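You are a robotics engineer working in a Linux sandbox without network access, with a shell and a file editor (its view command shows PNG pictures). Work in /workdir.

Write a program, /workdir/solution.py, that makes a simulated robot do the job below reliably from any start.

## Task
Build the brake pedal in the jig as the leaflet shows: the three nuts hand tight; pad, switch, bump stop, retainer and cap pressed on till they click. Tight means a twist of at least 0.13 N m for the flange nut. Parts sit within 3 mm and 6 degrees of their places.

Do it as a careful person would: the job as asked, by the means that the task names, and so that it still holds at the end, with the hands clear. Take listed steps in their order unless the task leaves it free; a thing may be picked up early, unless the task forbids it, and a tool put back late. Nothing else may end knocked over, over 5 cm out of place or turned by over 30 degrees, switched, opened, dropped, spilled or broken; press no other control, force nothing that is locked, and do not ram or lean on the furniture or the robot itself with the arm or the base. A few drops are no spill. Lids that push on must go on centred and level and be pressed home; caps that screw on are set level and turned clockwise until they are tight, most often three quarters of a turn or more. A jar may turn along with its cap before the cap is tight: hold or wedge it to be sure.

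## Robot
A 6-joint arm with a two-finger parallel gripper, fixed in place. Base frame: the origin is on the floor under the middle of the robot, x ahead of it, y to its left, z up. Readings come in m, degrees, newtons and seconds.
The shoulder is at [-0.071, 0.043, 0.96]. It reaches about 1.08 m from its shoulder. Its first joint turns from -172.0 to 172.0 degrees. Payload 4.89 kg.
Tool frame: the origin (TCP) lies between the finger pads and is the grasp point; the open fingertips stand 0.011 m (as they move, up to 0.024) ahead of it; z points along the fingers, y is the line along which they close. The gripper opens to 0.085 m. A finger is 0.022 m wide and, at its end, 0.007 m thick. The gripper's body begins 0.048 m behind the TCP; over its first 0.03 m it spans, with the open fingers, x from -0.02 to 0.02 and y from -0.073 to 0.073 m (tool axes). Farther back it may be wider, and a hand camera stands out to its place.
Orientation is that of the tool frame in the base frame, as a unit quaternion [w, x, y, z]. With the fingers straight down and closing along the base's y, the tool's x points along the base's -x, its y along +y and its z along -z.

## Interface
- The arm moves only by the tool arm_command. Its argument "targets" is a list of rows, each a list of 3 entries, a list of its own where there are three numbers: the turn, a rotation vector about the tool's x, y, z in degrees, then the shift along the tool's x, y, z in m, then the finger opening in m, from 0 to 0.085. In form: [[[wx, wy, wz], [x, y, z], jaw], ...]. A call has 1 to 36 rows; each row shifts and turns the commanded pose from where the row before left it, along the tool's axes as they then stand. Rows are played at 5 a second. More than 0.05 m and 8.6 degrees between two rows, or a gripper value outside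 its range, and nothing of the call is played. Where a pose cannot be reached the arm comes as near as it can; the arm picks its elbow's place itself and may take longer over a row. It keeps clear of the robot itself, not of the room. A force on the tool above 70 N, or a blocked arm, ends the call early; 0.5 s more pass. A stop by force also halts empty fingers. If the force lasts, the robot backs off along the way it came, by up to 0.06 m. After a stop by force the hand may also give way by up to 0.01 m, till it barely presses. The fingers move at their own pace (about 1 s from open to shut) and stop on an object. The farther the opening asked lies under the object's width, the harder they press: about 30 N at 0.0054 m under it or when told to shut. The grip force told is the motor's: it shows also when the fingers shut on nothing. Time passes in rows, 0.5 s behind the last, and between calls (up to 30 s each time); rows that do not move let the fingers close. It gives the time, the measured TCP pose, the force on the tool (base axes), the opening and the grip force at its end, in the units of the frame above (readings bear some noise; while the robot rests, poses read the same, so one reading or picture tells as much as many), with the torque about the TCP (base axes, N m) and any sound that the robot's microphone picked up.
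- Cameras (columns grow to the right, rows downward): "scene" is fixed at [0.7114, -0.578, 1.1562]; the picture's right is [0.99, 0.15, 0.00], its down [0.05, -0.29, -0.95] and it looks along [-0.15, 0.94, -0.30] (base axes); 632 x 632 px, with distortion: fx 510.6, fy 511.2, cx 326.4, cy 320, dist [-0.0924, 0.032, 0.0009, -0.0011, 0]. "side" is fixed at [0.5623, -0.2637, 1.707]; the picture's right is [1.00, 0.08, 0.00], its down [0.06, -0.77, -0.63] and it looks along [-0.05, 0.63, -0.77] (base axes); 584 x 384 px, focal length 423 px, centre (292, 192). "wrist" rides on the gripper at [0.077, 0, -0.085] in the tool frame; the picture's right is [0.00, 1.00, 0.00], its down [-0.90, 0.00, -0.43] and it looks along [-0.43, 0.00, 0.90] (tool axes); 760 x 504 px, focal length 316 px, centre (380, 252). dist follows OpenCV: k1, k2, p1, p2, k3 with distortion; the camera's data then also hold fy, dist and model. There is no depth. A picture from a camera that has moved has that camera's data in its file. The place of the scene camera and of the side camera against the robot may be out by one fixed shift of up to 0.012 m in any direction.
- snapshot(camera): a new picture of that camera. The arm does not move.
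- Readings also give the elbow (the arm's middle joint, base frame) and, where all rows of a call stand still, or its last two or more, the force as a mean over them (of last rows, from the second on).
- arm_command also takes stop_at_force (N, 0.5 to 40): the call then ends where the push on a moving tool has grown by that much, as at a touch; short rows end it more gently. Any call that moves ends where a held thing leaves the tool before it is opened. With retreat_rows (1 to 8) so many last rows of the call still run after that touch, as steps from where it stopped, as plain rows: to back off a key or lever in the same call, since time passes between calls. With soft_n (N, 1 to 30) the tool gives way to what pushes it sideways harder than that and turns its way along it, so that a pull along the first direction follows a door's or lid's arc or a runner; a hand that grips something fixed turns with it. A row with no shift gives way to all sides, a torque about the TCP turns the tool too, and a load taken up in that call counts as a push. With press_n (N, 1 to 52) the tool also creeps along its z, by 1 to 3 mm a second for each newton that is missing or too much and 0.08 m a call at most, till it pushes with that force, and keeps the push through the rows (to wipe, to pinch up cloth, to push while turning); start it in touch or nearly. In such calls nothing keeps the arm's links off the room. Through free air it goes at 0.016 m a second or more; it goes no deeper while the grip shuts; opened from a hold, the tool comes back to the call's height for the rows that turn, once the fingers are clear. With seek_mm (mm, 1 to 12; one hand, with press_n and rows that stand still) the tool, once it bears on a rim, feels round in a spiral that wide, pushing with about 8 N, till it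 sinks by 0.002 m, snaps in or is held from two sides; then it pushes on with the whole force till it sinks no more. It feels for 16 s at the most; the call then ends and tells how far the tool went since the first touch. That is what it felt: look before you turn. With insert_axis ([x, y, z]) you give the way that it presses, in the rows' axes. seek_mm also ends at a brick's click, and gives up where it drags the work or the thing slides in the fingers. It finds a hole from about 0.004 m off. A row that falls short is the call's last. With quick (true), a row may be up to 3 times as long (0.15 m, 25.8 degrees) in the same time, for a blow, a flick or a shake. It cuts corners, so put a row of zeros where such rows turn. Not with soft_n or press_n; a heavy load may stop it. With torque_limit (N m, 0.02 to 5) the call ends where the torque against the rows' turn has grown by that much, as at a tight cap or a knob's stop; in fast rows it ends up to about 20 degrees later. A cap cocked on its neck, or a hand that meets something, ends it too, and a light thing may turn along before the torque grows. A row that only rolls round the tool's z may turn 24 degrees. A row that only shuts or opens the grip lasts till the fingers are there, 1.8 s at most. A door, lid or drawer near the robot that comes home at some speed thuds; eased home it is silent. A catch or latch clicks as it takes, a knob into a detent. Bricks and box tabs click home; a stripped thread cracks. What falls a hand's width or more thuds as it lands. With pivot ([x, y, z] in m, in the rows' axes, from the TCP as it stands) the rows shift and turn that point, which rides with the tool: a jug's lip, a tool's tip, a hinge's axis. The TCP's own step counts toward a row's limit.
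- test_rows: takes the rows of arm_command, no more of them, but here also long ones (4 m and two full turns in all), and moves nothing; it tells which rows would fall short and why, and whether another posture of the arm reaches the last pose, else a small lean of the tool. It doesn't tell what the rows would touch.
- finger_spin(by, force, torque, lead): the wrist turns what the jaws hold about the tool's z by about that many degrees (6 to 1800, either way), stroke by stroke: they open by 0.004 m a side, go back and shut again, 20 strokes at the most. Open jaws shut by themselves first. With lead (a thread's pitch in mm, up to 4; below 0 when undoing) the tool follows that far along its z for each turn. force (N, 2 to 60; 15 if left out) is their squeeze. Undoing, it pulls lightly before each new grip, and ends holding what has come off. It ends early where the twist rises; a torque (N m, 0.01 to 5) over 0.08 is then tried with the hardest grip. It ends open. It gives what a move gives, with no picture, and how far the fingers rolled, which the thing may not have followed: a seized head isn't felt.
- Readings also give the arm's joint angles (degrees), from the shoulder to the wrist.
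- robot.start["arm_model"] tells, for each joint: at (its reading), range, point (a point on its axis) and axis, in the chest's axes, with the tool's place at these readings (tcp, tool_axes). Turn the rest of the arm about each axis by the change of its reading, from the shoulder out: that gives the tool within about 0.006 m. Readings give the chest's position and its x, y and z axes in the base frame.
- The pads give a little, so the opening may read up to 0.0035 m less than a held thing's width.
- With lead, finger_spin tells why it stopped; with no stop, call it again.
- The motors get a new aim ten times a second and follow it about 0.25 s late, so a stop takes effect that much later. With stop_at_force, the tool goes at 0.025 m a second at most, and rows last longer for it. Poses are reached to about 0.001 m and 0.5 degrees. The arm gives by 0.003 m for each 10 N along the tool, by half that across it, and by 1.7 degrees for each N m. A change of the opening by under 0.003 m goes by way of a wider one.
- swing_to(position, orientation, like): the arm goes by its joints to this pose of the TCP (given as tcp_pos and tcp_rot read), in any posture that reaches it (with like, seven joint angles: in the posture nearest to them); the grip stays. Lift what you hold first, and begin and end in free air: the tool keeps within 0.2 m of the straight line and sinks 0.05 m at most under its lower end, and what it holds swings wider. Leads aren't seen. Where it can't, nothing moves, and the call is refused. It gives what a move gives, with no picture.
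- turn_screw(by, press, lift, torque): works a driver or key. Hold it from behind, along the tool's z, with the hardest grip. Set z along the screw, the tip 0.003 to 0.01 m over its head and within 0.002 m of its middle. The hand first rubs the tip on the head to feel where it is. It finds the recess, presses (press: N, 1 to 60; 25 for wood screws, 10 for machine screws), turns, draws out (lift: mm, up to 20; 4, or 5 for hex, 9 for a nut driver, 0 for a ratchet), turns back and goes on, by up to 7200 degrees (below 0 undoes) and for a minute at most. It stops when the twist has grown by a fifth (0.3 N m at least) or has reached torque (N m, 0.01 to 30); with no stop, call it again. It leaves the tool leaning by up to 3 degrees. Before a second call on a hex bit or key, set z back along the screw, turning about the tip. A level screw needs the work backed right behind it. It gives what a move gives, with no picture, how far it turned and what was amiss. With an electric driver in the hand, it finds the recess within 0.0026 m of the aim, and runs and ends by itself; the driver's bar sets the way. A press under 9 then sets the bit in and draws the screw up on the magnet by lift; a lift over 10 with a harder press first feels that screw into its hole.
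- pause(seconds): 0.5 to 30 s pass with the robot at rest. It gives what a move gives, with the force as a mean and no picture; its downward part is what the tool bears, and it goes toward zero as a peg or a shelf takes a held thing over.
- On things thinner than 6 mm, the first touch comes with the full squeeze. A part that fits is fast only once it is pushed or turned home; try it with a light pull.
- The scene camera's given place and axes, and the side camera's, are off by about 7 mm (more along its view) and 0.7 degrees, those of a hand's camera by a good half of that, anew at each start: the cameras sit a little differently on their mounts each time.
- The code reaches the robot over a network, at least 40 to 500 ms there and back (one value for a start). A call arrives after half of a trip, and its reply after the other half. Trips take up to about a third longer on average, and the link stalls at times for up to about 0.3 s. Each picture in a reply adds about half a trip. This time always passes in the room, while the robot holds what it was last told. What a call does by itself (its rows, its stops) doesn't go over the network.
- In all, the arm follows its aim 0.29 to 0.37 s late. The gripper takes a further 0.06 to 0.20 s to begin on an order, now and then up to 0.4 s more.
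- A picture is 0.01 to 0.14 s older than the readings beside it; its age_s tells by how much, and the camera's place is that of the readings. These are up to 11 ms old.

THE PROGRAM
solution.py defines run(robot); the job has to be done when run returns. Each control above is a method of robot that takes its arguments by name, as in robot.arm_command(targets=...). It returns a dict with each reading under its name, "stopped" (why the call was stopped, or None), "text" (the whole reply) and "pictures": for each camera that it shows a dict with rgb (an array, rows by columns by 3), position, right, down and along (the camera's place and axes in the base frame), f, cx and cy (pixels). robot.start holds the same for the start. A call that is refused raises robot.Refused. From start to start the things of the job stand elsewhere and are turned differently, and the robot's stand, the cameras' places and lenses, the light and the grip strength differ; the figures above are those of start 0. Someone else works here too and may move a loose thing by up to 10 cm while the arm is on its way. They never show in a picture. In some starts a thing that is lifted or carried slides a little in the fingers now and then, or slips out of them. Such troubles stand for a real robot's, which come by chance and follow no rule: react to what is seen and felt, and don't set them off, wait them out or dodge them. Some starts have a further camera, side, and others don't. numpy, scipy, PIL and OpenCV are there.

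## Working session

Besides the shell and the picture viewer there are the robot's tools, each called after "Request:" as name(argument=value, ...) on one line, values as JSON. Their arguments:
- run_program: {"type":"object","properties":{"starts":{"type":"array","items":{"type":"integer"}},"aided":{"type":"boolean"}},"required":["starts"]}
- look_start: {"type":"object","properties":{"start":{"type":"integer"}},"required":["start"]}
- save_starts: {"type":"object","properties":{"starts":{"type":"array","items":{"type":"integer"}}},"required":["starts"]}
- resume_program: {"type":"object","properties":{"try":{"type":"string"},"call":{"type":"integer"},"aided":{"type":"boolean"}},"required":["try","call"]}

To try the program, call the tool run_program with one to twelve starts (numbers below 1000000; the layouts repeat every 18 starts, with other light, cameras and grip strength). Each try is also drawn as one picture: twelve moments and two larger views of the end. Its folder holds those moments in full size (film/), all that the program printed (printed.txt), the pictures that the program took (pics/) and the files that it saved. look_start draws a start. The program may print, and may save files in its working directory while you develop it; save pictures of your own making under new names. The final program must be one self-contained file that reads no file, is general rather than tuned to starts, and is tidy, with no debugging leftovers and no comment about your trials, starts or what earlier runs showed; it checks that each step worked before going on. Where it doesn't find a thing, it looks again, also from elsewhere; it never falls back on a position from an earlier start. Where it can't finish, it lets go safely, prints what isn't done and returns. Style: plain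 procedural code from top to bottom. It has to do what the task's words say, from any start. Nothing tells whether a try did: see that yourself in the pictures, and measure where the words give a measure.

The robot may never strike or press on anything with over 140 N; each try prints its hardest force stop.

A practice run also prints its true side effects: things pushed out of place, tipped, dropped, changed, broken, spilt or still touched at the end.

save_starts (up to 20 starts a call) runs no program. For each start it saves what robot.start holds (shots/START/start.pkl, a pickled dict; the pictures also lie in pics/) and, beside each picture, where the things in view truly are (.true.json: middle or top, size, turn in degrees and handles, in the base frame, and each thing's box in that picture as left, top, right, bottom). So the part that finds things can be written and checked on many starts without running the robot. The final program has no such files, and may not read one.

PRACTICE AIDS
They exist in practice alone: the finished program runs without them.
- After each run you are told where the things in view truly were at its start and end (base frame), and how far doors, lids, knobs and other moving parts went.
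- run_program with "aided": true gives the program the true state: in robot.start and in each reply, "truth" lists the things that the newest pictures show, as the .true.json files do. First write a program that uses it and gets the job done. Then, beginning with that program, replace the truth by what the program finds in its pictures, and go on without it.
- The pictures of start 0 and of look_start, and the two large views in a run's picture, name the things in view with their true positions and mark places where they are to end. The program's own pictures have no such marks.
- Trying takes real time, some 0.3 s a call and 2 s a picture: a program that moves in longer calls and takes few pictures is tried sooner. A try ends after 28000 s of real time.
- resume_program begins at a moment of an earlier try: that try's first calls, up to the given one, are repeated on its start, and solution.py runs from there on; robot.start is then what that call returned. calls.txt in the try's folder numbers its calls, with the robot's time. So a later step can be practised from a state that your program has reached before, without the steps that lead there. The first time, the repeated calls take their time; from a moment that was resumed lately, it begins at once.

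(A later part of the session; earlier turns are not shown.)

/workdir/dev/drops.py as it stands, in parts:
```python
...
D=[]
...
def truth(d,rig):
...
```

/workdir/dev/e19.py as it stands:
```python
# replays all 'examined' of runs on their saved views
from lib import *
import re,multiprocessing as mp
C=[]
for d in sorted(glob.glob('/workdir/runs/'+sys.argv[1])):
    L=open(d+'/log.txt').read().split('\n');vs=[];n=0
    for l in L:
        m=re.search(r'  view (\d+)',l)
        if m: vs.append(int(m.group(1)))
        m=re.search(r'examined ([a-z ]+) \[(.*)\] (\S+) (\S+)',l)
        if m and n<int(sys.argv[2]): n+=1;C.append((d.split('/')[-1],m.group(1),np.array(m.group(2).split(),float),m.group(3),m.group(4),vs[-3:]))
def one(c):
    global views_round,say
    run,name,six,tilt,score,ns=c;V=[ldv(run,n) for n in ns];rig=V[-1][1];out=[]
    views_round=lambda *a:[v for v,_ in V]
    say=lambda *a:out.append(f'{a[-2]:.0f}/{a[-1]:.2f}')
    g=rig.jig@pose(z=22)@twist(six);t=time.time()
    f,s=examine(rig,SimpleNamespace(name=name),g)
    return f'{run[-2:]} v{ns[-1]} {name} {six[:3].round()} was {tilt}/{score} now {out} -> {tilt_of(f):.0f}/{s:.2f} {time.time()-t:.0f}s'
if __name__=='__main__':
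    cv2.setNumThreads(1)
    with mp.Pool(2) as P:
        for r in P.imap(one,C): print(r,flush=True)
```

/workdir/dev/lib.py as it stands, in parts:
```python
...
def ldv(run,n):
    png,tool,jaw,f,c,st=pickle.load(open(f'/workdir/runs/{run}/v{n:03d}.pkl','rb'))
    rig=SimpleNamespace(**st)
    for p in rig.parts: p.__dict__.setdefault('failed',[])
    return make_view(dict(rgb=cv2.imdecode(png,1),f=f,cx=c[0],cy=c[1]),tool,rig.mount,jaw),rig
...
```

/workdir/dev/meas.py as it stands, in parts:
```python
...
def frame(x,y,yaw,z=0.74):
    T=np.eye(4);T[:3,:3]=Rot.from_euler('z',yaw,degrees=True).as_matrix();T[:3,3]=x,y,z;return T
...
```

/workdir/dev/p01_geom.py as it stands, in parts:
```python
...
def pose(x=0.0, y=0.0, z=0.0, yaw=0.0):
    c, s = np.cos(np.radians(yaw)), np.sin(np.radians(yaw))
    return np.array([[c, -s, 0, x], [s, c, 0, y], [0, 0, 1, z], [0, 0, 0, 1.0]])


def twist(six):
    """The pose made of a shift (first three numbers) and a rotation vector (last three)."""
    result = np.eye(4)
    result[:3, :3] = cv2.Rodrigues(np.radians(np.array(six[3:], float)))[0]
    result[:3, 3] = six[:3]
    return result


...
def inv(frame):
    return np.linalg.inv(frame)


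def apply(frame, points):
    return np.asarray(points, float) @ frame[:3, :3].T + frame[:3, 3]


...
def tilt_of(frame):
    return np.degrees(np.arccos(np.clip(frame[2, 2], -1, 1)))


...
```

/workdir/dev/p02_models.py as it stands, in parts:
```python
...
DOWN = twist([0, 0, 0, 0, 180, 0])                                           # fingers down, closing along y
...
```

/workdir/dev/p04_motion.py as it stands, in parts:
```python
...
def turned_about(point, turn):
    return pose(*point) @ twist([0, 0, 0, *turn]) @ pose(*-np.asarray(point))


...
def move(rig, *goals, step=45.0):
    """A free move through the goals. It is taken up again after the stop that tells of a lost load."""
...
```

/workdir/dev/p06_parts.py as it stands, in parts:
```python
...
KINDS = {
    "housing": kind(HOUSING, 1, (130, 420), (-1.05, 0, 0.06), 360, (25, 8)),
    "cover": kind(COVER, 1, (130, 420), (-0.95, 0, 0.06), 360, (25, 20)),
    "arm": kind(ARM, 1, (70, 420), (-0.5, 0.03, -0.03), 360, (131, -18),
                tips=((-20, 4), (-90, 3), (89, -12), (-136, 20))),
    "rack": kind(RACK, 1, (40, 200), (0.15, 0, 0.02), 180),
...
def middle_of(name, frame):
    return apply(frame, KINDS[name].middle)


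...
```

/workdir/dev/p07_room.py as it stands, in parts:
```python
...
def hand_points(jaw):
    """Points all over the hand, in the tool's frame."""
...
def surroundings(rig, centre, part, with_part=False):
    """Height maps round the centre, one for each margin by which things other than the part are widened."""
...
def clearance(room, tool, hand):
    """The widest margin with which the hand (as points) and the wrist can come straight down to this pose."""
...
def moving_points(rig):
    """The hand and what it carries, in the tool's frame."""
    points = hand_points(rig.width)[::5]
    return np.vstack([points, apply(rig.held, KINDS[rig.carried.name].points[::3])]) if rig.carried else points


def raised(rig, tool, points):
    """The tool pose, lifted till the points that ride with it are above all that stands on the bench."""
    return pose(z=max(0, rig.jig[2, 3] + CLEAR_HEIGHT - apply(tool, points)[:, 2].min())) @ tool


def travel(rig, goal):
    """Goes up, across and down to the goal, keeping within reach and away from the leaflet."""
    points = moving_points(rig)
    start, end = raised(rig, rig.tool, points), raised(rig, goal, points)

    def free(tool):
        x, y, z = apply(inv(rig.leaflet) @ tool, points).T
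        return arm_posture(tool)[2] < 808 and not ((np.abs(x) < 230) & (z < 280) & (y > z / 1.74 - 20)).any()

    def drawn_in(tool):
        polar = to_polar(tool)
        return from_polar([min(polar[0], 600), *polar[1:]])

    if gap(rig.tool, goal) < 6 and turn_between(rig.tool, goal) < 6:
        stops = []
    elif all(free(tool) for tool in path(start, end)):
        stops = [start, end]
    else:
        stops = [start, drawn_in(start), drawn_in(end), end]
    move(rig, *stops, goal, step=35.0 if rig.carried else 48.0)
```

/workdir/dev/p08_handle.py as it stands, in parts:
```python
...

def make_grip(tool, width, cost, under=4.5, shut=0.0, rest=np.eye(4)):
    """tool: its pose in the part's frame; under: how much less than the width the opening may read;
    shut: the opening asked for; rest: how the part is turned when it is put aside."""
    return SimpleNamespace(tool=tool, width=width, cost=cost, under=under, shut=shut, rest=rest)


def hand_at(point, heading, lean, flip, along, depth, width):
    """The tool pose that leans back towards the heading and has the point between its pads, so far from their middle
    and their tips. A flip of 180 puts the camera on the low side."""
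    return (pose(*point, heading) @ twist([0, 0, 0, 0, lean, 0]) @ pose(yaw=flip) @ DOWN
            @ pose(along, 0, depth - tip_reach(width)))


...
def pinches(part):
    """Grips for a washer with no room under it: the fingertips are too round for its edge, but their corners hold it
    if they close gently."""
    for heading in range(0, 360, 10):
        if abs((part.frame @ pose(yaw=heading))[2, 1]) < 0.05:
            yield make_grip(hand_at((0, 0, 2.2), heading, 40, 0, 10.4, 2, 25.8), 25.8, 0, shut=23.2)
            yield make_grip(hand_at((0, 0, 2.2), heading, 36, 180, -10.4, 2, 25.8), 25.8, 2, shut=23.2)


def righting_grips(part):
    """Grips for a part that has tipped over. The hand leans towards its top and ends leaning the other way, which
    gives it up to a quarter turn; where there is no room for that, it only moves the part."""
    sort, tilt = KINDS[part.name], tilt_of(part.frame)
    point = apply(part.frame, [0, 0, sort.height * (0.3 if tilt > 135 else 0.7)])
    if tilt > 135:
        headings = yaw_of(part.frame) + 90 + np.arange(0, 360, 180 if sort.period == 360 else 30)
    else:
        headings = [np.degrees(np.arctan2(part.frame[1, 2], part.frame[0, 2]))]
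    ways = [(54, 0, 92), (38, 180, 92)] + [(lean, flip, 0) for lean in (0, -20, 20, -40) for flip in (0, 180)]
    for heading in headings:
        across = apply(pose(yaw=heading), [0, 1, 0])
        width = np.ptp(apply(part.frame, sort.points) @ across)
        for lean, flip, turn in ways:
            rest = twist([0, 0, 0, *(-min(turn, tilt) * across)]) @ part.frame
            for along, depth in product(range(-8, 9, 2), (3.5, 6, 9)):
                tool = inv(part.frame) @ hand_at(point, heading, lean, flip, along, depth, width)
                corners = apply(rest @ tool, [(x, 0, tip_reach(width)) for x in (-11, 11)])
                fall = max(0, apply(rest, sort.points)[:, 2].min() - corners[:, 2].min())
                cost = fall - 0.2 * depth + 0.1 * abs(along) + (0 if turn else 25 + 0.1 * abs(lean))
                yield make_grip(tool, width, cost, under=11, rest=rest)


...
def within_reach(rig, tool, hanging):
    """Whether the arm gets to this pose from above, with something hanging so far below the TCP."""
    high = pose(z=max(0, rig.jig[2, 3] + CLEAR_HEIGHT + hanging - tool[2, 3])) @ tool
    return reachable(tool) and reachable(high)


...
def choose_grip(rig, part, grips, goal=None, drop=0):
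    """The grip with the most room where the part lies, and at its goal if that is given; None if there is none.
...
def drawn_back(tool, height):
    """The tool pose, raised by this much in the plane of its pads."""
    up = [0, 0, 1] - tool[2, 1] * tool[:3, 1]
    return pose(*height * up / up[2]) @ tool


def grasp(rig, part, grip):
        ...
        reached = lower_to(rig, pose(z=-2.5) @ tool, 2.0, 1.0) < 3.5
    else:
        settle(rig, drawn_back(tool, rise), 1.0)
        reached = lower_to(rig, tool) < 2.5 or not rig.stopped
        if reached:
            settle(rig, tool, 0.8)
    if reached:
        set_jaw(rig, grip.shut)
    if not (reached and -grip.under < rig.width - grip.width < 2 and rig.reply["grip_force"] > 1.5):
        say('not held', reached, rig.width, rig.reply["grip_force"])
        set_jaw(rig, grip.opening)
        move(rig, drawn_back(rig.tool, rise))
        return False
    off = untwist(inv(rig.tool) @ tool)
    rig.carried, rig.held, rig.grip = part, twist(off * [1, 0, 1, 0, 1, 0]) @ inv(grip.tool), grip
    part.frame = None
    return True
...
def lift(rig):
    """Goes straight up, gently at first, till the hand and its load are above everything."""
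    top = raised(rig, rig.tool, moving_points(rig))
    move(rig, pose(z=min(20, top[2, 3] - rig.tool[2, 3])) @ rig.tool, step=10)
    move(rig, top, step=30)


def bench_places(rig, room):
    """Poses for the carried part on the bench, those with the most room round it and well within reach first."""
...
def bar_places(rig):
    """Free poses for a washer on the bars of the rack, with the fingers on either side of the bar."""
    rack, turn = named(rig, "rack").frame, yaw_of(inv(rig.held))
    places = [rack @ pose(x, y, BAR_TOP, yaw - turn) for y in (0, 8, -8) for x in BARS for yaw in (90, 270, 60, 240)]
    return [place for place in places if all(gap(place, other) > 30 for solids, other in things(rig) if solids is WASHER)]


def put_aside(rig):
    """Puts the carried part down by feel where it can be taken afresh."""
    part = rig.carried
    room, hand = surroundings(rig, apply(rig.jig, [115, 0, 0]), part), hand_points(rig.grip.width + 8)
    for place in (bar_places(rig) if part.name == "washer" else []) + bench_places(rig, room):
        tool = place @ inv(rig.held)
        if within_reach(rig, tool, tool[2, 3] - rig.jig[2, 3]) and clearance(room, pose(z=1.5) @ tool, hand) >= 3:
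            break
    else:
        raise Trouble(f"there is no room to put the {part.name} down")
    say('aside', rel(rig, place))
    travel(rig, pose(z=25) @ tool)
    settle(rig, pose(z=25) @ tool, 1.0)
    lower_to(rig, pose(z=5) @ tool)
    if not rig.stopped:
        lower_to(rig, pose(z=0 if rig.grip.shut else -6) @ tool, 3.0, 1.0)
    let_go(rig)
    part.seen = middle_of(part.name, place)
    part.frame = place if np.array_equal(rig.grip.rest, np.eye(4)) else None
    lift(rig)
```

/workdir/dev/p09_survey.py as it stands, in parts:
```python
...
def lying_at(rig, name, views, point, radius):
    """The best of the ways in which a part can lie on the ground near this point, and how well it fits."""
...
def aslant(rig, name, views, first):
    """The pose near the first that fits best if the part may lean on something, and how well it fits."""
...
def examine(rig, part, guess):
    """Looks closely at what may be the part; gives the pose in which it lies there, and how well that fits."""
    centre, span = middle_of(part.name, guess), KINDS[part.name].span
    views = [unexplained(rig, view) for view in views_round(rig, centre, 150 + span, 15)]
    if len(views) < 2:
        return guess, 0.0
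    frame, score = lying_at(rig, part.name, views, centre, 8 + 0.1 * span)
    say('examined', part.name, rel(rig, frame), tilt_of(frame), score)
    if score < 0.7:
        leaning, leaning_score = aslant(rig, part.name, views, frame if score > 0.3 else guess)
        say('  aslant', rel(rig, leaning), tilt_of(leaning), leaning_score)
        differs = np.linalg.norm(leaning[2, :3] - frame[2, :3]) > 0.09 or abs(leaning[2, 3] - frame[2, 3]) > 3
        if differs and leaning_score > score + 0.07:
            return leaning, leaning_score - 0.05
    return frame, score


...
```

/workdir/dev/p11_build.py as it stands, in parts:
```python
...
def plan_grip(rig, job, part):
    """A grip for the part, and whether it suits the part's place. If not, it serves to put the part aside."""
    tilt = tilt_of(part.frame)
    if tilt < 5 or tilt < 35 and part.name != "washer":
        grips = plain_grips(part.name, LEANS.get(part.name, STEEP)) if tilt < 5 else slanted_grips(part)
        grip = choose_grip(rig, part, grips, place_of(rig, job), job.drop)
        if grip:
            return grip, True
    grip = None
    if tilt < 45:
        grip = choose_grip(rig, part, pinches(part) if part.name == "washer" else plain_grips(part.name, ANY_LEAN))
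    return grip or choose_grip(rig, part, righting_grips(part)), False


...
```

```bash
cd /workdir/dev; python - <<'E'
s=open('e19.py').read().replace("    global views_round,say\n","").replace("    views_round=lambda","    lib.views_round=lambda").replace("    say=lambda","    lib.say=lambda").replace("import re,","import lib,re,");open('e19.py','w').write(s)
E
OMP_NUM_THREADS=1 timeout 560 python e19.py '034_*' 16
```

```text
19 v36 lower bush [-205.  -94.  -22.] was 0.0/0.8 now ['0/0.80'] -> 0/0.80 1s
19 v49 switch [528. 232. -22.] was 0.0/0.55 now ['0/0.55', '0/0.59'] -> 0/0.55 4s
19 v56 switch [-161.  -31.  -22.] was 0.0/0.62 now ['0/0.62', '0/0.65'] -> 0/0.62 4s
19 v72 rod [109. 241. -21.] was 0.0/0.38 now ['0/0.35', '7/0.35'] -> 0/0.35 5s
19 v75 rod [-37. 242. -12.] was 90.14/0.3 now ['90/0.27', '84/0.28'] -> 90/0.27 5s
19 v78 rod [-135.    2.  -12.] was 90.14/0.4 now ['90/0.40', '90/0.52'] -> 90/0.47 5s
19 v85 rod [-62. 252. -21.] was 0.0/0.27 now ['90/0.23', '53/0.27'] -> 90/0.23 5s
19 v88 rod [-49. 253. -21.] was 0.0/0.31 now ['0/0.32', '6/0.32'] -> 0/0.32 5s
19 v91 rod [-134.    1.  -12.] was 90.14/0.36 now ['90/0.36', '90/0.52'] -> 90/0.47 5s
19 v98 rod [-62. 254. -21.] was 0.0/0.3 now ['0/0.24', '14/0.24'] -> 0/0.24 5s
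19 v101 rod [-23. 251. -21.] was 0.0/0.33 now ['0/0.36', '9/0.38'] -> 0/0.36 5s
19 v104 rod [-133.    0.  -12.] was 90.14/0.39 now ['90/0.39', '90/0.51'] -> 90/0.46 4s
19 v111 rod [-62. 254. -21.] was 0.0/0.3 now ['90/0.21', '13/0.25'] -> 90/0.21 5s
19 v114 rod [-44. 253. -21.] was 0.0/0.32 now ['0/0.32', '21/0.18'] -> 0/0.32 5s
19 v117 rod [-133.   -1.  -12.] was 90.14/0.37 now ['90/0.38', '90/0.52'] -> 90/0.47 5s
19 v124 rod [-64. 243. -12.] was 90.14/0.27 now ['90/0.20', '84/0.23'] -> 90/0.20 4s
20 v25 housing [ 10. -14. -10.] was 0.0/0.24 now ['0/0.19', '6/0.63'] -> 6/0.58 10s
20 v41 lower bush [442. 203. -22.] was 0.0/0.72 now ['0/0.72'] -> 0/0.72 1s
20 v52 bump stop [-120. -110.  -22.] was 0.0/0.8 now ['0/0.80'] -> 0/0.80 1s
20 v62 switch [ 495. -139.  -22.] was 0.0/0.61 now ['0/0.61', '0/0.62'] -> 0/0.61 4s
20 v81 sleeve [-38. 145. -22.] was 0.0/0.79 now ['0/0.79'] -> 0/0.79 1s
20 v88 sleeve [-72. 179. -13.] was 90.0/0.54 now ['90/0.54', '89/0.62'] -> 89/0.57 3s
20 v95 sleeve [-103. -138.  -13.] was 90.0/0.55 now ['90/0.55', '88/0.60'] -> 90/0.55 2s
20 v102 sleeve [ -95. -125.  -13.] was 90.0/0.54 now ['90/0.55', '90/0.63'] -> 90/0.55 2s
20 v109 sleeve [-100. -130.  -22.] was 0.0/0.83 now ['0/0.83'] -> 0/0.83 1s
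20 v119 retainer [230. 136. -13.] was 90.0/0.56 now ['90/0.56', '88/0.60'] -> 90/0.56 2s
20 v126 retainer [-104. -125.  -13.] was 90.0/0.57 now ['90/0.57', '89/0.64'] -> 90/0.57 2s
20 v133 retainer [-101. -128.  -22.] was 0.0/0.76 now ['0/0.76'] -> 0/0.76 1s
20 v143 spacer [310. 114. -22.] was 0.0/0.62 now ['0/0.62', '0/0.64'] -> 0/0.62 2s
20 v162 cover [-256.  -70.  -22.] was 0.0/0.77 now ['0/0.77'] -> 0/0.77 1s
20 v175 nut [460. -12. -22.] was 0.0/0.54 now ['0/0.54', '0/0.54'] -> 0/0.54 3s
20 v185 nut [ 576. -172.  -22.] was 0.0/0.55 now ['0/0.54', '0/0.56'] -> 0/0.54 2s
21 v34 lower bush [476. 197. -22.] was 0.0/0.7 now ['0/0.70', '0/0.70'] -> 0/0.70 2s
21 v47 switch [462. 131. -22.] was 0.0/0.6 now ['0/0.60', '0/0.61'] -> 0/0.60 4s
21 v63 rod [-104.  -64.  -21.] was 0.0/0.48 now ['0/0.48', '1/0.50'] -> 0/0.48 5s
21 v66 rod [ 35. 229. -12.] was 90.14/0.17 now ['0/0.00', '68/0.26'] -> 68/0.21 4s
21 v78 sleeve [311.  14. -22.] was 0.0/0.71 now ['0/0.69', '0/0.70'] -> 0/0.69 2s
21 v98 spring [421.  52. -23.] was 0.0/0.38 now ['0/0.36', '5/0.53'] -> 0/0.36 9s
21 v101 spring [100. 221. -23.] was 0.0/0.12 now ['90/0.05', '49/0.16'] -> 49/0.11 10s
21 v104 spring [215.  83. -11.] was 89.89/0.25 now ['0/0.15', '89/0.09'] -> 0/0.15 11s
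21 v107 spring [ 397. -130.  -11.] was 89.89/0.13 now ['90/0.09', '107/0.05'] -> 90/0.09 11s
21 v113 spring [ 72. 227. -11.] was 89.89/0.24 now ['90/0.06', '76/0.22'] -> 76/0.17 9s
21 v116 spring [116. 244. -11.] was 89.89/0.13 now ['90/0.06', '79/0.19'] -> 79/0.14 8s
21 v119 spring [ 33. 241. -11.] was 89.89/0.07 now ['90/0.05', '92/0.24'] -> 92/0.19 9s
21 v122 spring [130. 229. -11.] was 89.89/0.28 now ['90/0.06', '98/0.21'] -> 98/0.16 9s
21 v125 spring [  4. 231. -11.] was 89.89/0.15 now ['90/0.04', '94/0.23'] -> 94/0.18 9s
21 v128 spring [ -8. 227. -11.] was 89.89/0.22 now ['90/0.05', '77/0.20'] -> 77/0.15 10s
21 v145 spring [421.  52. -23.] was 0.0/0.38 now ['0/0.36', '5/0.52'] -> 0/0.36 9s
23 v37 bump stop [502.   9. -22.] was 0.0/0.8 now ['0/0.80'] -> 0/0.80 0s
23 v53 upper bush [418. -92. -22.] was 0.0/0.83 now ['0/0.83'] -> 0/0.83 0s
23 v63 rod [-269. -221.  -21.] was 0.0/0.51 now ['0/0.51', '2/0.43'] -> 0/0.51 5s
23 v76 retainer [ 197. -184.  -22.] was 0.0/0.65 now ['0/0.65', '1/0.67'] -> 0/0.65 2s
23 v103 cover [-10. 301. -22.] was 0.0/0.26 now ['0/0.04', '11/0.16'] -> 11/0.11 4s
23 v106 cover [-135.  -40.  -22.] was 0.0/0.35 now ['0/0.35', '13/0.61'] -> 13/0.56 5s
23 v116 nut [ 281. -113.  -22.] was 0.0/0.57 now ['0/0.56', '1/0.57'] -> 0/0.56 2s
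23 v135 pad [213.  84. -14.] was 90.0/0.41 now ['90/0.41', '94/0.45'] -> 90/0.41 6s
23 v138 pad [213.  84. -14.] was 90.0/0.38 now ['90/0.37', '90/0.44'] -> 90/0.37 6s
23 v141 pad [180. 292. -14.] was 90.0/0.38 now ['90/0.07', '90/0.27'] -> 90/0.22 6s
23 v148 pad [212.  84. -14.] was 90.0/0.4 now ['90/0.39', '93/0.44'] -> 90/0.39 6s
23 v151 pad [-25. 291. -14.] was 90.0/0.34 now ['0/0.17', '91/0.25'] -> 91/0.20 6s
23 v154 pad [243. -43. -10.] was 0.0/0.25 now ['90/0.10', '13/0.08'] -> 90/0.10 6s
23 v157 pad [258. 292. -14.] was 90.0/0.35 now ['0/0.15', '97/0.24'] -> 97/0.19 6s
23 v174 pad [ 46. -61.  14.] was 90.0/0.24 now ['90/0.05', '70/0.10'] -> 90/0.05 7s
23 v177 pad [212.  84. -14.] was 90.0/0.43 now ['90/0.42', '88/0.45'] -> 90/0.42 6s
24 v34 washer [294. -90. -22.] was 0.0/0.49 now ['0/0.49', '12/0.60'] -> 12/0.55 2s
24 v43 washer [294. -91. -22.] was 0.0/0.44 now ['0/0.44', '12/0.57'] -> 12/0.52 2s
24 v70 upper bush [399.  -9. -22.] was 0.0/0.7 now ['0/0.70'] -> 0/0.70 1s
24 v86 retainer [456. 111. -22.] was 0.0/0.59 now ['0/0.59', '1/0.62'] -> 0/0.59 2s
24 v102 spring [389.  35. -23.] was 0.0/0.29 now ['0/0.45', '3/0.50'] -> 0/0.45 8s
24 v105 spring [276.  83. -11.] was 89.89/0.19 now ['90/0.06', '89/0.08'] -> 90/0.06 11s
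24 v108 spring [271.  83. -11.] was 89.89/0.2 now ['90/0.06', '103/0.08'] -> 90/0.06 10s
24 v125 spring [-62.  78. -11.] was 0.0/0.16 now ['90/0.07', '9/0.08'] -> 90/0.07 10s
24 v128 spring [ 42. -69. -11.] was 89.89/0.22 now ['90/0.16', '98/0.17'] -> 90/0.16 10s
24 v142 spring [-22.  74. -11.] was 0.0/0.06 now ['90/0.10', '12/0.02'] -> 90/0.10 8s
24 v145 spring [273.  83. -11.] was 89.89/0.19 now ['90/0.07', '103/0.07'] -> 90/0.07 10s
24 v151 spring [-16.  70.   1.] was 89.89/0.09 now ['90/0.04', '79/0.02'] -> 90/0.04 10s
24 v154 spring [ -1.  85. -11.] was 89.89/0.26 now ['90/0.07', '88/0.14'] -> 88/0.09 9s
24 v157 spring [229.  82. -11.] was 89.89/0.24 now ['0/0.14', '88/0.09'] -> 0/0.14 9s
24 v174 spring [389.  35. -23.] was 0.0/0.29 now ['0/0.46', '3/0.52'] -> 0/0.46 7s
24 v177 spring [-25.  70.   1.] was 89.89/0.1 now ['90/0.02', '69/0.03'] -> 90/0.02 10s
26 v38 washer [ 372. -111.  -22.] was 0.0/0.65 now ['0/0.65', '0/0.65'] -> 0/0.65 1s
26 v48 washer [ 372. -111.  -22.] was 0.0/0.67 now ['0/0.67', '1/0.67'] -> 0/0.67 1s
26 v58 washer [ 338. -156.  -22.] was 0.0/0.38 now ['0/0.38', '18/0.56'] -> 18/0.51 2s
26 v68 washer [ 272. -136.  -22.] was 0.0/0.66 now ['0/0.65', '0/0.66'] -> 0/0.65 1s
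26 v78 washer [ 273. -136.  -22.] was 0.0/0.7 now ['0/0.70'] -> 0/0.70 0s
26 v88 washer [ 273. -133.  -22.] was 0.0/0.68 now ['0/0.68', '1/0.70'] -> 0/0.68 2s
26 v98 washer [ 277. -133.  -22.] was 0.0/0.69 now ['0/0.69', '1/0.69'] -> 0/0.69 1s
26 v109 lower bush [234.   8. -10.] was 0.0/0.66 now ['0/0.66', '0/0.66'] -> 0/0.66 2s
26 v119 bump stop [ 252. -163.  -22.] was 0.0/0.73 now ['0/0.73'] -> 0/0.73 0s
26 v129 switch [188.  -9.  20.] was 180.0/0.58 now ['180/0.59', '179/0.60'] -> 180/0.59 3s
26 v136 switch [439. 131.   8.] was 180.0/0.54 now ['180/0.54', '179/0.55'] -> 180/0.54 3s
26 v143 switch [448.  96. -22.] was 0.0/0.58 now ['0/0.58', '1/0.59'] -> 0/0.58 3s
26 v159 rod [-130.  -60.  -21.] was 0.0/0.44 now ['0/0.44', '5/0.47'] -> 0/0.44 4s
26 v162 rod [-15. 216. -12.] was 90.14/0.33 now ['90/0.04', '78/0.22'] -> 78/0.17 3s
26 v170 rod [-188. -131.  -21.] was 0.0/0.42 now ['0/0.42', '1/0.42'] -> 0/0.42 4s
26 v173 rod [-61. -60.  -9.] was 0.0/0.23 now ['0/0.17', '18/0.21'] -> 0/0.17 4s
28 v34 washer [264. -70.  -9.] was 90.0/0.22 now ['90/0.19', '86/0.15'] -> 90/0.19 2s
28 v37 washer [276. -99. -22.] was 0.0/0.66 now ['0/0.66', '1/0.67'] -> 0/0.66 2s
28 v48 lower bush [ 365. -121.   -8.] was 113.0/0.67 now ['113/0.67', '112/0.72'] -> 113/0.67 2s
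28 v55 lower bush [419.  70. -22.] was 0.0/0.75 now ['0/0.75'] -> 0/0.75 1s
28 v87 spacer [207. 108. -22.] was 0.0/0.68 now ['0/0.68', '0/0.68'] -> 0/0.68 2s
28 v97 spacer [ 490. -174.  -22.] was 0.0/0.72 now ['0/0.72'] -> 0/0.72 0s
28 v113 washer [ 359. -120.  -22.] was 0.0/0.64 now ['0/0.64', '0/0.66'] -> 0/0.64 1s
28 v123 washer [ 361. -120.  -22.] was 0.0/0.65 now ['0/0.64', '0/0.66'] -> 0/0.64 1s
28 v140 nut [537.  74. -22.] was 0.0/0.6 now ['180/0.18', '1/0.20'] -> 180/0.18 2s
28 v150 nut [324. 154. -11.] was 104.0/0.48 now ['104/0.48', '103/0.53'] -> 104/0.48 2s
28 v153 nut [ 437. -147.  -11.] was 104.0/0.25 now ['104/0.13', '105/0.10'] -> 104/0.13 2s
28 v156 nut [592. 127. -11.] was 104.0/0.05 now ['104/0.06', '78/0.09'] -> 104/0.06 2s
28 v159 nut [ 423. -144.  -11.] was 104.0/0.24 now ['104/0.12', '102/0.17'] -> 104/0.12 2s
28 v166 nut [356.  93. -22.] was 0.0/0.6 now ['0/0.61', '0/0.61'] -> 0/0.61 2s
28 v178 pad [611. 161. -14.] was 90.0/0.57 now ['90/0.57', '87/0.54'] -> 90/0.57 6s
28 v185 pad [456. -74. -14.] was 90.0/0.58 now ['90/0.58', '87/0.54'] -> 90/0.58 6s
31 v34 washer [406.  30. -22.] was 0.0/0.23 now ['0/0.06', '16/0.10'] -> 0/0.06 2s
31 v44 washer [247. -69.   3.] was 90.0/0.24 now ['90/0.19', '94/0.21'] -> 90/0.19 2s
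31 v47 washer [273. -56. -10.] was 0.0/0.04 now ['90/0.14', '7/0.10'] -> 90/0.14 2s
31 v50 washer [486. -17. -22.] was 0.0/0.27 now ['0/0.18', '37/0.08'] -> 0/0.18 2s
31 v70 washer [291.  73. -10.] was 0.0/0.19 now ['0/0.12', '0/0.14'] -> 0/0.12 2s
31 v73 washer [212.  45.   3.] was 90.0/0.21 now ['90/0.22', '93/0.27'] -> 90/0.22 2s
31 v76 washer [210.  47.   3.] was 90.0/0.2 now ['90/0.21', '87/0.32'] -> 87/0.27 2s
31 v93 washer [275.  83.  -9.] was 90.0/0.33 now ['90/0.15', '96/0.07'] -> 90/0.15 3s
31 v96 washer [-230. -169.  -22.] was 0.0/0.18 now ['90/0.11', '36/0.05'] -> 90/0.11 2s
31 v99 washer [12. 69.  3.] was 90.0/0.0 now ['0/0.07', '94/0.04'] -> 0/0.07 2s
31 v109 washer [209.  45.   3.] was 90.0/0.21 now ['90/0.21', '93/0.30'] -> 93/0.25 2s
31 v112 washer [104. 243.  -9.] was 90.0/0.09 now ['0/0.00', '92/0.12'] -> 92/0.07 2s
31 v132 washer [296.  67.  -9.] was 90.0/0.13 now ['0/0.10', '95/0.14'] -> 0/0.10 2s
31 v135 washer [214.  45.   3.] was 90.0/0.2 now ['90/0.21', '95/0.25'] -> 90/0.21 2s
31 v138 washer [211.  45.   3.] was 90.0/0.21 now ['90/0.22', '93/0.28'] -> 90/0.22 2s
31 v155 washer [276.  84.  -9.] was 90.0/0.35 now ['90/0.14', '96/0.08'] -> 90/0.14 2s
```

```bash
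cd /workdir/dev; cat > st.sh <<'E'
#!/bin/bash
# st.sh RUN STEP [N]: short log of one step
grep -v '  >\|  view\|Traceback\|File \|\^\^\|raise \|^ *[a-z_]* *[=(]\|^$\|CHECKP\|MISHAP\|run_path\|^ \|moved\|  gate\|  fed' /workdir/runs/$1/log.txt | awk "/=== STEP/{p=0} /=== STEP $2 /{p=1} p" | sed -e "s/np.float64//g; s/  */ /g; s/'under.*'opening/'op/; s/\(\.[0-9]\)[0-9][0-9][0-9]*/\1/g; s/ [0-9]*s\]/]/" | cut -c1-130 | head -${3:-40}
E
chmod +x st.sh; ./st.sh 034_start19 7 70 | grep -v 'aslant\|examined'; ./st.sh 034_start20 8; ./st.sh 034_start26 1 70| grep -v 'aslant\|examined'; ./st.sh 034_start23 18 | grep -v 'aslant\|examined'; ./st.sh 034_start28 16 | grep -v 'aslant';  ./st.sh 034_start28 17 | grep -v 'aslant'
```

```text
[347] === STEP 7 rod
[347] part at [-322.12 -53.97 -21.2 -0. 0. -119.06] 0.0
[347] grip True {'width': 19.6, 'cost': 3.0, 'op': 31.6, 'margin': 8} 60.0 10.0
[356] held 19.6 30.9
[358] placing 5.17 [49.61 -0.46 28.92 -0. 0. 0.13]
[359] DROPPED rod [-86.11 1.34 108.6 -0.05 -0.23 -43.54]
[360] SLIPPED rod [-87.6 1.08 136.32 176.05 25.26 -14.65]
[388] part at [-134.11 2.56 -12.16 49.05 77.63 -30.29] 90.4
[388] grip False {'width': (107.9), 'cost': (27.1), 'op': (119.9), 'margin': 5} 167.11 20.0
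[392] not held False 85.2 0.2
[394] MISSED
[419] part at [-133.29 0.96 -11.88 48.4 77.48 -29.77] 89.99
[419] grip False {'width': (107.9), 'cost': 26.9, 'op': (119.9), 'margin': 5} -12.97 20.0
[424] not held False 85.2 0.0
[426] MISSED
[451] part at [-132.88 0.78 -12.19 48.16 77.91 -29.32] 90.26
[451] grip False {'width': (107.9), 'cost': 26.9, 'op': (119.9), 'margin': 5} 167.04 20.0
[456] not held False 85.2 0.2
[458] MISSED
[483] part at [-132.31 -0.14 -11.83 47.78 78.24 -28.93] 90.38
[483] grip False {'width': (107.9), 'cost': 26.9, 'op': (119.9), 'margin': 5} -12.89 20.0
[492] not held False 85.2 0.0
[494] MISSED
[519] part at [-132.05 -0.45 -12.42 47.36 78.71 -28.22] 90.62
[519] grip False {'width': (107.9), 'cost': 23.6, 'op': (114.9), 'margin': 1.5} 167.06 0.0
[522] not held False 85.2 0.1
[524] MISSED
[549] part at [-132.44 -2.19 -12. 37.92 83.77 -32.5 ] 90.31
[549] grip False {'width': (109.7), 'cost': 26.5, 'op': (121.7), 'margin': 8} -3.54 20.0
[555] not held False 85.2 0.1
[557] MISSED
[345] === STEP 8 sleeve
[345] part at [-20.4 124.41 -22. 0. 0. 44.99] 0.0
[345] grip True {'width': 17.9, 'cost': 0.0, 'op': 29.9, 'margin': (4.9)} -130.0 0.0
[352] held 18.0 31.0
[354] placing 2.48 [-0.17 -0.14 41.99 -0. -0. 45.01]
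[355] DROPPED sleeve [ -9.04 50.19 110.6 0.31 0.12 45.14]
[356] SLIPPED sleeve [ -9.16 50.21 137.11 132.67 -121.27 -0.03]
[371] examined sleeve [-37.67 145.16 -22. 0. 0. 44.99] 0.0 0.79
[371] part at [-37.67 145.16 -22. 0. 0. 44.99] 0.0
[371] grip True {'width': 17.9, 'cost': 0.0, 'op': 29.9, 'margin': (4.9)} -120.0 0.0
[376] held 17.3 30.8
[378] SLIPPED sleeve [ -36.93 144.47 129.71 -142.66 109.3 -0.59]
[393] examined sleeve [-71.89 178.94 -13.09 -37.29 84.28 37.29] 90.0 0.54
[393] aslant [-71.85 178.93 -14.08 -47.75 76.24 25.24] 89.0 0.63
[393] part at [-71.85 178.93 -14.08 -47.75 76.24 25.24] 89.0
[393] grip False {'width': (17.8), 'cost': 24.4, 'op': (29.8), 'margin': 5} -163.95 0.0
[400] held 17.9 31.1
[402] aside [-103.39 -136.69 -13.12 -58.02 70.22 36.98]
[422] examined sleeve [-103.12 -137.72 -13.09 -49.35 79.85 49.35] 90.0 0.55
[422] aslant [-103.15 -137.66 -13.96 -58.02 69.51 37.06] 88.47 0.61
[422] part at [-103.12 -137.72 -13.09 -49.35 79.85 49.35] 90.0
[422] grip False {'width': (17.8), 'cost': (23.2), 'op': (29.8), 'margin': 8} 180.0 0.0
[428] held 18.1 30.7
[430] aside [-104.97 -135.61 -13.09 -37.84 84.11 37.84]
[449] examined sleeve [ -95.35 -124.6 -13.09 98.75 44.13 -98.75] 90.0 0.54
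[449] aslant [ -95.36 -124.48 -13.95 98.64 47.21 -99.97] 90.44 0.64
[449] part at [ -95.35 -124.6 -13.09 98.75 44.13 -98.75] 90.0
[449] grip False {'width': (17.8), 'cost': (0.8), 'op': (29.8), 'margin': 8} -180.0 54.0
[457] held 18.0 30.7
[459] aside [-100. -130. -20.78 0. -0. -176.82]
[477] examined sleeve [-100.45 -129.87 -22. 0. 0. 44.99] 0.0 0.83
[477] part at [-100.45 -129.87 -22. 0. 0. 44.99] 0.0
[477] grip True {'width': 17.9, 'cost': 0.0, 'op': 29.9, 'margin': (4.9)} -120.0 0.0
[483] held 18.0 30.8
[485] placing 2.49 [-0.17 -0.14 41.99 -0. -0. 30.01]
[505] IN PLACE sleeve [-0.17 0.16 -0.03 0.17 -0.01 -0. ] (0.7, 81)
[65] === STEP 1 washer
[65] part at [ 366.05 -159.78 -11.16 -49.6 -0.03 -172.96] 32.0
[65] grip False {'width': 25.8, 'cost': 0, 'op': 32.8, 'margin': 1.5} 180.0 8.0
[76] held 24.9 8.7
[78] DROPPED washer [ 367.47 -159.38 112.38 -50.07 -0.03 -172.82]
[79] SLIPPED washer [ 375.36 -159.38 134.02 -179.57 -0.11 -12.27]
[88] washer [-5.3 8.68 4. 0. 0. -0. ] 0.82
[88] part at [ 394.22 -164.09 -18. 0. -0. -179.93] 0.0
[88] grip False {'width': 25.8, 'cost': 0, 'op': 32.8, 'margin': 8} 20.0 40.0
[99] held 24.8 5.0
[101] aside [ 359.91 -155.45 -10. 0. -0. -109.93]
[104] SLIPPED washer [ 387.38 -156.55 131.42 51.56 -132.04 18.83]
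[125] part at [ 372.37 -111.22 -22. -0. -0. 44.97] 0.0
[125] grip False {'width': 25.8, 'cost': 0, 'op': 32.8, 'margin': 8} 60.0 40.0
[132] not held False 32.5 0.0
[134] MISSED
[153] part at [ 372.35 -111.17 -22. -0. -0. 44.97] 0.0
[153] grip False {'width': 25.8, 'cost': 2, 'op': 32.8, 'margin': 8} -120.0 36.0
[161] held 24.8 4.7
[163] aside [ 360.05 -155.36 -10. 0. -0. -149.89]
[169] SLIPPED washer [ 361.08 -152.02 19.92 106.69 106.83 -34.47]
[191] part at [ 337.61 -156.09 -18.33 -9.54 -15.99 48.21] 18.07
[191] grip False {'width': 25.8, 'cost': 0, 'op': 32.8, 'margin': 8} 130.0 22.05
[194] MISSED
[212] part at [ 272.39 -135.76 -22. -0. -0. 44.97] 0.0
[212] grip False {'width': 25.8, 'cost': 0, 'op': 32.8, 'margin': 5} -150.0 40.0
[224] held 25.5 7.1
[227] SLIPPED washer [ 273.13 -130.62 13.12 87.96 -115.31 31.86]
[248] part at [ 272.88 -135.83 -22. -0. -0. 44.97] 0.0
[248] grip False {'width': 25.8, 'cost': 0, 'op': 32.8, 'margin': 8} -0.0 40.0
[260] not held True 22.6 0.1
[262] MISSED
[280] part at [ 272.9 -133.07 -22. -0. -0. 44.97] 0.0
[280] grip False {'width': 25.8, 'cost': 0, 'op': 32.8, 'margin': 5} -150.0 40.0
[292] not held True 22.3 0.2
[294] MISSED
[312] part at [ 276.87 -132.97 -22. -0. -0. 44.97] 0.0
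[312] grip False {'width': 25.8, 'cost': 2, 'op': 32.8, 'margin': 8} -160.0 36.0
[325] held 24.8 18.4
[328] aside [ 360.06 -155.42 -10. -0. -0. -109.9 ]
[335] part at [ 360.06 -155.42 -10. -0. -0. -109.9 ] 0.0
[335] grip True {'width': 25.8, 'cost': 0.0, 'op': 37.8, 'margin': (4.9)} 40.0 0.0
[348] held 25.9 41.3
[350] placing 2.44 [ -0.22 -0.34 6.01 0. 0. -112.5 ]
[372] IN PLACE washer [ 0.06 0.18 0.36 -0.09 0.12 -0. ] (0.7, 91)
[764] === STEP 18 pad
[764] part at [316.53 169.18 -22. -0. 0. -40.56] 0.0
[768] pad ribs -0.59 0.73
[768] grip True {'width': 68, 'cost': 3.0, 'op': 80, 'margin': (7.6)} -90.0 10.0
[776] held 68.1 33.8
[778] placing 3.85 [246.62 -44.13 11.93 0. 0. 0.17]
[779] DROPPED pad [281.43 63.96 106.98 0.34 -0.07 -20.48]
[780] SLIPPED pad [282.44 66.7 147.31 -97.82 141.01 8.63]
[807] part at [213.03 83.99 -13.6 -88.39 -19.91 19.91] 90.0
[807] grip False {'width': (67.6), 'cost': (24.5), 'op': (79.6), 'margin': 8} 90.0 0.0
[815] not held True 70.8 34.2
[817] MISSED
[893] part at [212.28 83.71 -13.6 -88.4 -19.85 19.85] 90.0
[893] grip False {'width': (67.6), 'cost': (24.3), 'op': (79.6), 'margin': 5} -90.0 0.0
[905] not held True 70.4 34.4
[907] MISSED
[689] === STEP 16 nut
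[689] part at [504.47 149.5 -22.01 0. 0. 66.12] 0.0
[689] grip True {'width': 16.7, 'cost': 0.0, 'op': 28.7, 'margin': (7.9)} 150.0 0.0
[694] held 17.3 27.8
[696] placing 3.96 [ 87.74 39.71 67. 0. -0. 120.1 ]
[697] DROPPED nut [261.64 123.63 105.8 0. -0.15 93.84]
[698] SLIPPED nut [261.58 123.46 132.51 -95.06 152.6 0.14]
[713] examined nut [536.97 73.54 -22.01 0. 0. 82.54] 0.0 0.6
[713] part at [536.97 73.54 -22.01 0. 0. 82.54] 0.0
[713] grip True {'width': 16.7, 'cost': 0.0, 'op': 28.7, 'margin': 0.5} 150.0 0.0
[720] held 17.3 28.0
[722] placing 3.97 [ 87.74 39.71 67. 0. -0. 120.1 ]
[733] spun [ 0.54 -0.27 5. -159.52] None
[734] spun [ 0.65 -0.45 1.21 -159.36] None
[735] spun [ 0.84 -0.21 0.1 -20.73] the twist at the wrist rose to the torque asked for
[738] IN PLACE nut [-1.14 -0.3 -0.02 0.19 -0.41 -0.63] (0.4, 144)
[738] === STEP 17 nut
[738] part at [537.16 73.39 -22.01 0. 0. 79.27] 0.0
[738] grip True {'width': 16.7, 'cost': 0.0, 'op': 28.7, 'margin': (7.9)} 150.0 0.0
[740] MISSED
[752] examined nut [323.54 153.55 -11.07 109.36 53.35 -85.44] 104.0 0.48
[758] examined nut [ 437.22 -146.54 -11.07 141. 2.1 -110.16] 104.0 0.25
[764] examined nut [592.49 127.48 -11.07 -81.22 78.27 63.46] 104.0 0.05
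[770] examined nut [ 423.05 -143.84 -11.07 140.61 3.06 -109.86] 104.0 0.24
[770] part at [323.54 153.55 -11.07 109.36 53.35 -85.44] 104.0
[770] grip False {'width': (21.7), 'cost': (1.8), 'op': (33.7), 'margin': 8} 0.0 38.0
[777] held 19.3 27.8
[779] aside [ 401.21 -29.85 -17.45 18.07 1.13 -171.91]
[780] DROPPED nut [ 365.14 79.85 107.72 84.14 25.68 -124.03]
[781] SLIPPED nut [360.58 75.81 131.81 -51.82 169.85 1.16]
[796] examined nut [356.15 93.42 -22. 0. 0. 77.08] 0.0 0.6
[796] part at [356.15 93.42 -22. 0. 0. 77.08] 0.0
[796] grip True {'width': 16.7, 'cost': 0.0, 'op': 28.7, 'margin': (7.9)} -90.0 0.0
[801] held 16.9 28.2
[803] placing 3.99 [-0.19 0.56 67. 0. 0. 0.1 ]
[811] spun [ -0.33 -0.21 6.91 -149.46] None
[812] spun [ -0.26 0.12 4.31 -149.14] None
[813] spun [-0.33 0. 3.6 42.97] the twist at the wrist rose to the torque asked for
[816] IN PLACE nut [-0.39 -0.86 -0.13 0.04 0.12 -0.71] (0.4, 135)
```

```bash
cd /workdir/dev; python - <<'E'
s=open('p08_handle.py').read()
s=s.replace('''def make_grip(tool, width, cost, under=4.5, shut=0.0, rest=np.eye(4)):
    """tool: its pose in the part's frame; under: how much less than the width the opening may read;
    shut: the opening asked for; rest: how the part is turned when it is put aside."""
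    return SimpleNamespace(tool=tool, width=width, cost=cost, under=under, shut=shut, rest=rest)
''','''# Where to hold the long parts when they stand on edge, and how thick they are there.
WAISTS = {"rod": ((0, 38, 4.9), 8), "spring": ((0, 0, 6.9), 14), "arm": ((115.8, 0.55, 12.9), 8.2)}


def make_grip(tool, width, cost, slack=(-4.5, 2), shut=0.0, rest=np.eye(4)):
    """tool: its pose in the part's frame; slack: how far from the width the opening may read;
    shut: the opening asked for; rest: how the part is turned when it is put aside."""
    return SimpleNamespace(tool=tool, width=width, cost=cost, slack=slack, shut=shut, rest=rest)
''').replace("}\n\n\n# Where to hold","}\n# Where to hold")
s=s.replace("yield make_grip(tool, width, cost, under=11, rest=rest)\n",'''yield make_grip(tool, width, cost, (-11, 6), rest=rest)


def rolling_grips(part):
    """Grips for a long part that stands on edge. The hand rolls it past the point from which it falls flat."""
    waist, thickness = WAISTS[part.name]
    point, axis = apply(part.frame, waist), part.frame[:3, 2]
    heading = np.degrees(np.arctan2(axis[1], axis[0])) + 90
    ahead = apply(pose(yaw=heading), [1, 0, 0])
    for roll, flip, depth in product((tilt_of(part.frame) - 90, 0), (0, 180), (-2, 1, 3, 6)):
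        askew = abs(tilt_of(part.frame) - 90 - roll)
        width = thickness + 0.3 * askew
        tool = turned_about(point, roll * ahead) @ hand_at(point, heading, 0, flip, 0, depth, width)
        rest = twist([0, 0, 0, *(-(roll + 48) * ahead)]) @ part.frame
        yield make_grip(inv(part.frame) @ tool, width, 0.1 * askew - 0.5 * depth, (-0.7 * width, 6), rest=rest)
''')
s=s.replace("-grip.under < rig.width - grip.width < 2 and","grip.slack[0] < rig.width - grip.width < grip.slack[1] and")
s=s.replace('''    top = raised(rig, rig.tool, moving_points(rig))
    move(rig, pose(z=min(20, top[2, 3] - rig.tool[2, 3])) @ rig.tool, step=10)
    move(rig, top, step=30)
''','''    points = moving_points(rig)
    rise = min(20, raised(rig, rig.tool, points)[2, 3] - rig.tool[2, 3])
    move(rig, pose(z=rise) @ rig.tool if rig.carried else drawn_back(rig.tool, rise), step=10)
    move(rig, raised(rig, rig.tool, points), step=30)
''').replace('"""Goes straight up, gently at first, till the hand and its load are above everything."""','"""Goes up, gently at first, till the hand and its load are above everything."""')
s=s.replace('''    room, hand = surroundings(rig, apply(rig.jig, [115, 0, 0]), part), hand_points(rig.grip.width + 8)
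    for place in (bar_places(rig) if part.name == "washer" else []) + bench_places(rig, room):
        tool = place @ inv(rig.held)
        if within_reach(rig, tool, tool[2, 3] - rig.jig[2, 3]) and clearance(room, pose(z=1.5) @ tool, hand) >= 3:
            break
''','''    room, hand = surroundings(rig, apply(rig.jig, [115, 0, 0]), part), hand_points(rig.grip.width + 8)
    for place in (bar_places(rig) if part.name == "washer" else []) + bench_places(rig, room):
        tool = place @ inv(rig.held)
        tools = [pose(z=1.5) @ tool]
        if 50 < tilt_of(place) < 135:    # leave room for the grip that is to right it
            heading = np.degrees(np.arctan2(place[1, 2], place[0, 2]))
            tools.append(hand_at(middle_of(part.name, place) + [0, 0, 10], heading, 54, 0, 0, 0, rig.grip.width))
        if all(within_reach(rig, each, each[2, 3] - rig.jig[2, 3]) and clearance(room, each, hand) >= 3 for each in tools):
            break
''')
s=s.replace('''            yield make_grip(hand_at((0, 0, 2.2), heading, 40, 0, 10.4, 2, 25.8), 25.8, 0, shut=23.2)
''','''            yield make_grip(hand_at((0, 0, 2.2), heading, 40, 0, 10.4, 2, 25.8), 25.8, 0, shut=23.2)
''')
open('p08_handle.py','w').write(s)
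s=open('p11_build.py').read()
s=s.replace("    return grip or choose_grip(rig, part, righting_grips(part)), False","    return grip or choose_grip(rig, part, (rolling_grips if part.name in WAISTS else righting_grips)(part)), False")
open('p11_build.py','w').write(s)
s=open('p09_survey.py').read()
s=s.replace('''        if differs and leaning_score > score + 0.07:
            return leaning, leaning_score - 0.05
    return frame, score''','''        if leaning_score > score + 0.07:
            return leaning if differs else frame, leaning_score - 0.05
    return frame, score''')
open('p09_survey.py','w').write(s)
E
cat > e20.py <<'E'
from drops import *
for i in (25,89,27,28,92):
    d=D[i];V=[ldv(d.run,n) for n in d.ns];rig=V[0][1];views=[v for v,_ in V];p,seen=truth(d,rig)
    part=[q for q in rig.parts if q.name==d.name and q.frame is None][-1]
    f,s=lying_at(rig,d.name,views,p,15+0.1*KINDS[d.name].span);f,s=aslant(rig,d.name,views,f);part.frame=f
    g=choose_grip(rig,part,rolling_grips(part))
    print(i,d.run,d.k,d.call,d.name,round(tilt_of(f)),round(s,2),None if g is None else (g.width,g.cost,g.margin,'hand tilt',tilt_of(f@g.tool@DOWN),'rest',tilt_of(g.rest),'end hand',tilt_of(g.rest@g.tool@DOWN)))
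E
python e20.py; ls ../runs/034_start26/cp_slip* | tr '\n' ' '; ls ../runs/034_start28/cp_slip* | tr '\n' ' '; ./st.sh 034_start28 1 | grep -v aslant | head -12;  ./st.sh 034_start28 13 | grep -v aslant| head -22
```

```text
25 033_start16 5 78 arm 92 0.62 (np.float64(8.2), np.float64(-3.0), 8, 'hand tilt', np.float64(2.2825128354111928), 'rest', np.float64(41.99999999999995), 'end hand', np.float64(48.000000000000014))
89 033_start30 5 163 arm 137 0.62 (np.float64(22.32095249946226), np.float64(1.7069841664874188), 8, 'hand tilt', np.float64(0.0), 'rest', np.float64(89.06984166487419), 'end hand', np.float64(47.99999999999999))
27 033_start16 7 113 rod 72 0.46 (np.float64(8.0), np.float64(-1.5), 8, 'hand tilt', np.float64(17.880954034997234), 'rest', np.float64(41.999999999999986), 'end hand', np.float64(48.000000000000014))
28 033_start16 12 134 spring 90 0.62 (np.float64(14.0), np.float64(-3.0), 8, 'hand tilt', np.float64(0.38706210440740096), 'rest', np.float64(41.99999999999997), 'end hand', np.float64(48.00000000000001))
92 033_start30 12 225 spring 99 0.45 (np.float64(14.0), np.float64(-1.5), 5, 'hand tilt', np.float64(8.682089088519863), 'rest', np.float64(41.999999999999986), 'end hand', np.float64(48.00000000000001))
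../runs/034_start26/cp_slip107.pkl ../runs/034_start26/cp_slip172.pkl ../runs/034_start26/cp_slip230.pkl ../runs/034_start26/cp_slip385.pkl ../runs/034_start26/cp_slip441.pkl ../runs/034_start26/cp_slip490.pkl ../runs/034_start26/cp_slip671.pkl ../runs/034_start26/cp_slip707.pkl ../runs/034_start26/cp_slip82.pkl ../runs/034_start26/cp_slip922.pkl ../runs/034_start28/cp_slip158.pkl ../runs/034_start28/cp_slip422.pkl ../runs/034_start28/cp_slip467.pkl ../runs/034_start28/cp_slip546.pkl ../runs/034_start28/cp_slip578.pkl ../runs/034_start28/cp_slip701.pkl ../runs/034_start28/cp_slip784.pkl ../runs/034_start28/cp_slip79.pkl ../runs/034_start28/cp_slip831.pkl [66] === STEP 1 washer
[66] part at [ 359.63 -155.95 -10.01 -0. -0. -179.95] 0.0
[66] grip True {'width': 25.8, 'cost': 0.0, 'op': 37.8, 'margin': (4.8)} 70.0 0.0
[72] held 24.7 27.9
[74] placing 2.46 [ -0.19 0.56 6. -0. 0. -164.9 ]
[75] DROPPED washer [ 255.76 -73.19 110.5 -0.18 0.15 -174.2 ]
[76] SLIPPED washer [ 256.14 -73.03 132.71 110.48 -141.92 -0.1 ]
[97] examined washer [263.81 -69.88 -9.13 -67.58 70.36 67.58] 90.0 0.22
[103] examined washer [275.91 -98.83 -22. 0. 0. 44.84] 0.0 0.66
[103] part at [275.91 -98.83 -22. 0. 0. 44.84] 0.0
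[103] grip False {'width': 25.8, 'cost': 0, 'op': 32.8, 'margin': 5} 30.0 40.0
[116] held 24.6 3.5
[533] === STEP 13 washer
[533] part at [ 415.12 -162.64 -10.01 -0. -0. -179.95] 0.0
[533] grip True {'width': 25.8, 'cost': 0.0, 'op': 37.8, 'margin': 5} 90.0 0.0
[539] held 25.7 27.6
[541] placing 5.99 [ -0.19 0.56 57. -0. 0. -179.9 ]
[542] DROPPED washer [ 334.74 -92.94 109. 0.69 -0.54 -179.88]
[543] SLIPPED washer [ 334.72 -92.63 130.61 -127.4 127.13 -0.57]
[564] examined washer [ 359.35 -119.64 -22.01 0. 0. 44.84] 0.0 0.64
[564] part at [ 359.35 -119.64 -22.01 0. 0. 44.84] 0.0
[564] grip False {'width': 25.8, 'cost': 0, 'op': 32.8, 'margin': 8} -140.0 40.0
[572] held 25.2 4.4
[575] SLIPPED washer [ 360.25 -113.77 13.21 98.77 -108.18 36.38]
[596] examined washer [ 360.54 -119.78 -22.01 0. 0. 44.84] 0.0 0.65
[596] part at [ 360.54 -119.78 -22.01 0. 0. 44.84] 0.0
[596] grip False {'width': 25.8, 'cost': 0, 'op': 32.8, 'margin': 8} -140.0 40.0
[608] held 25.3 3.9
[610] aside [ 417.6 -156.03 -10.01 0. 0. 50.01]
[617] part at [ 417.6 -156.03 -10.01 0. 0. 50.01] 0.0
[617] grip True {'width': 25.8, 'cost': 0.0, 'op': 37.8, 'margin': 8} -150.0 0.0
[624] held 24.8 27.4
[626] placing 5.99 [-0.19 0.56 57. 0. -0. 60.1 ]
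[643] IN PLACE washer [ 0.04 -0.11 0.09 0.07 -0.02 -0. ] (0.7, 96)
```

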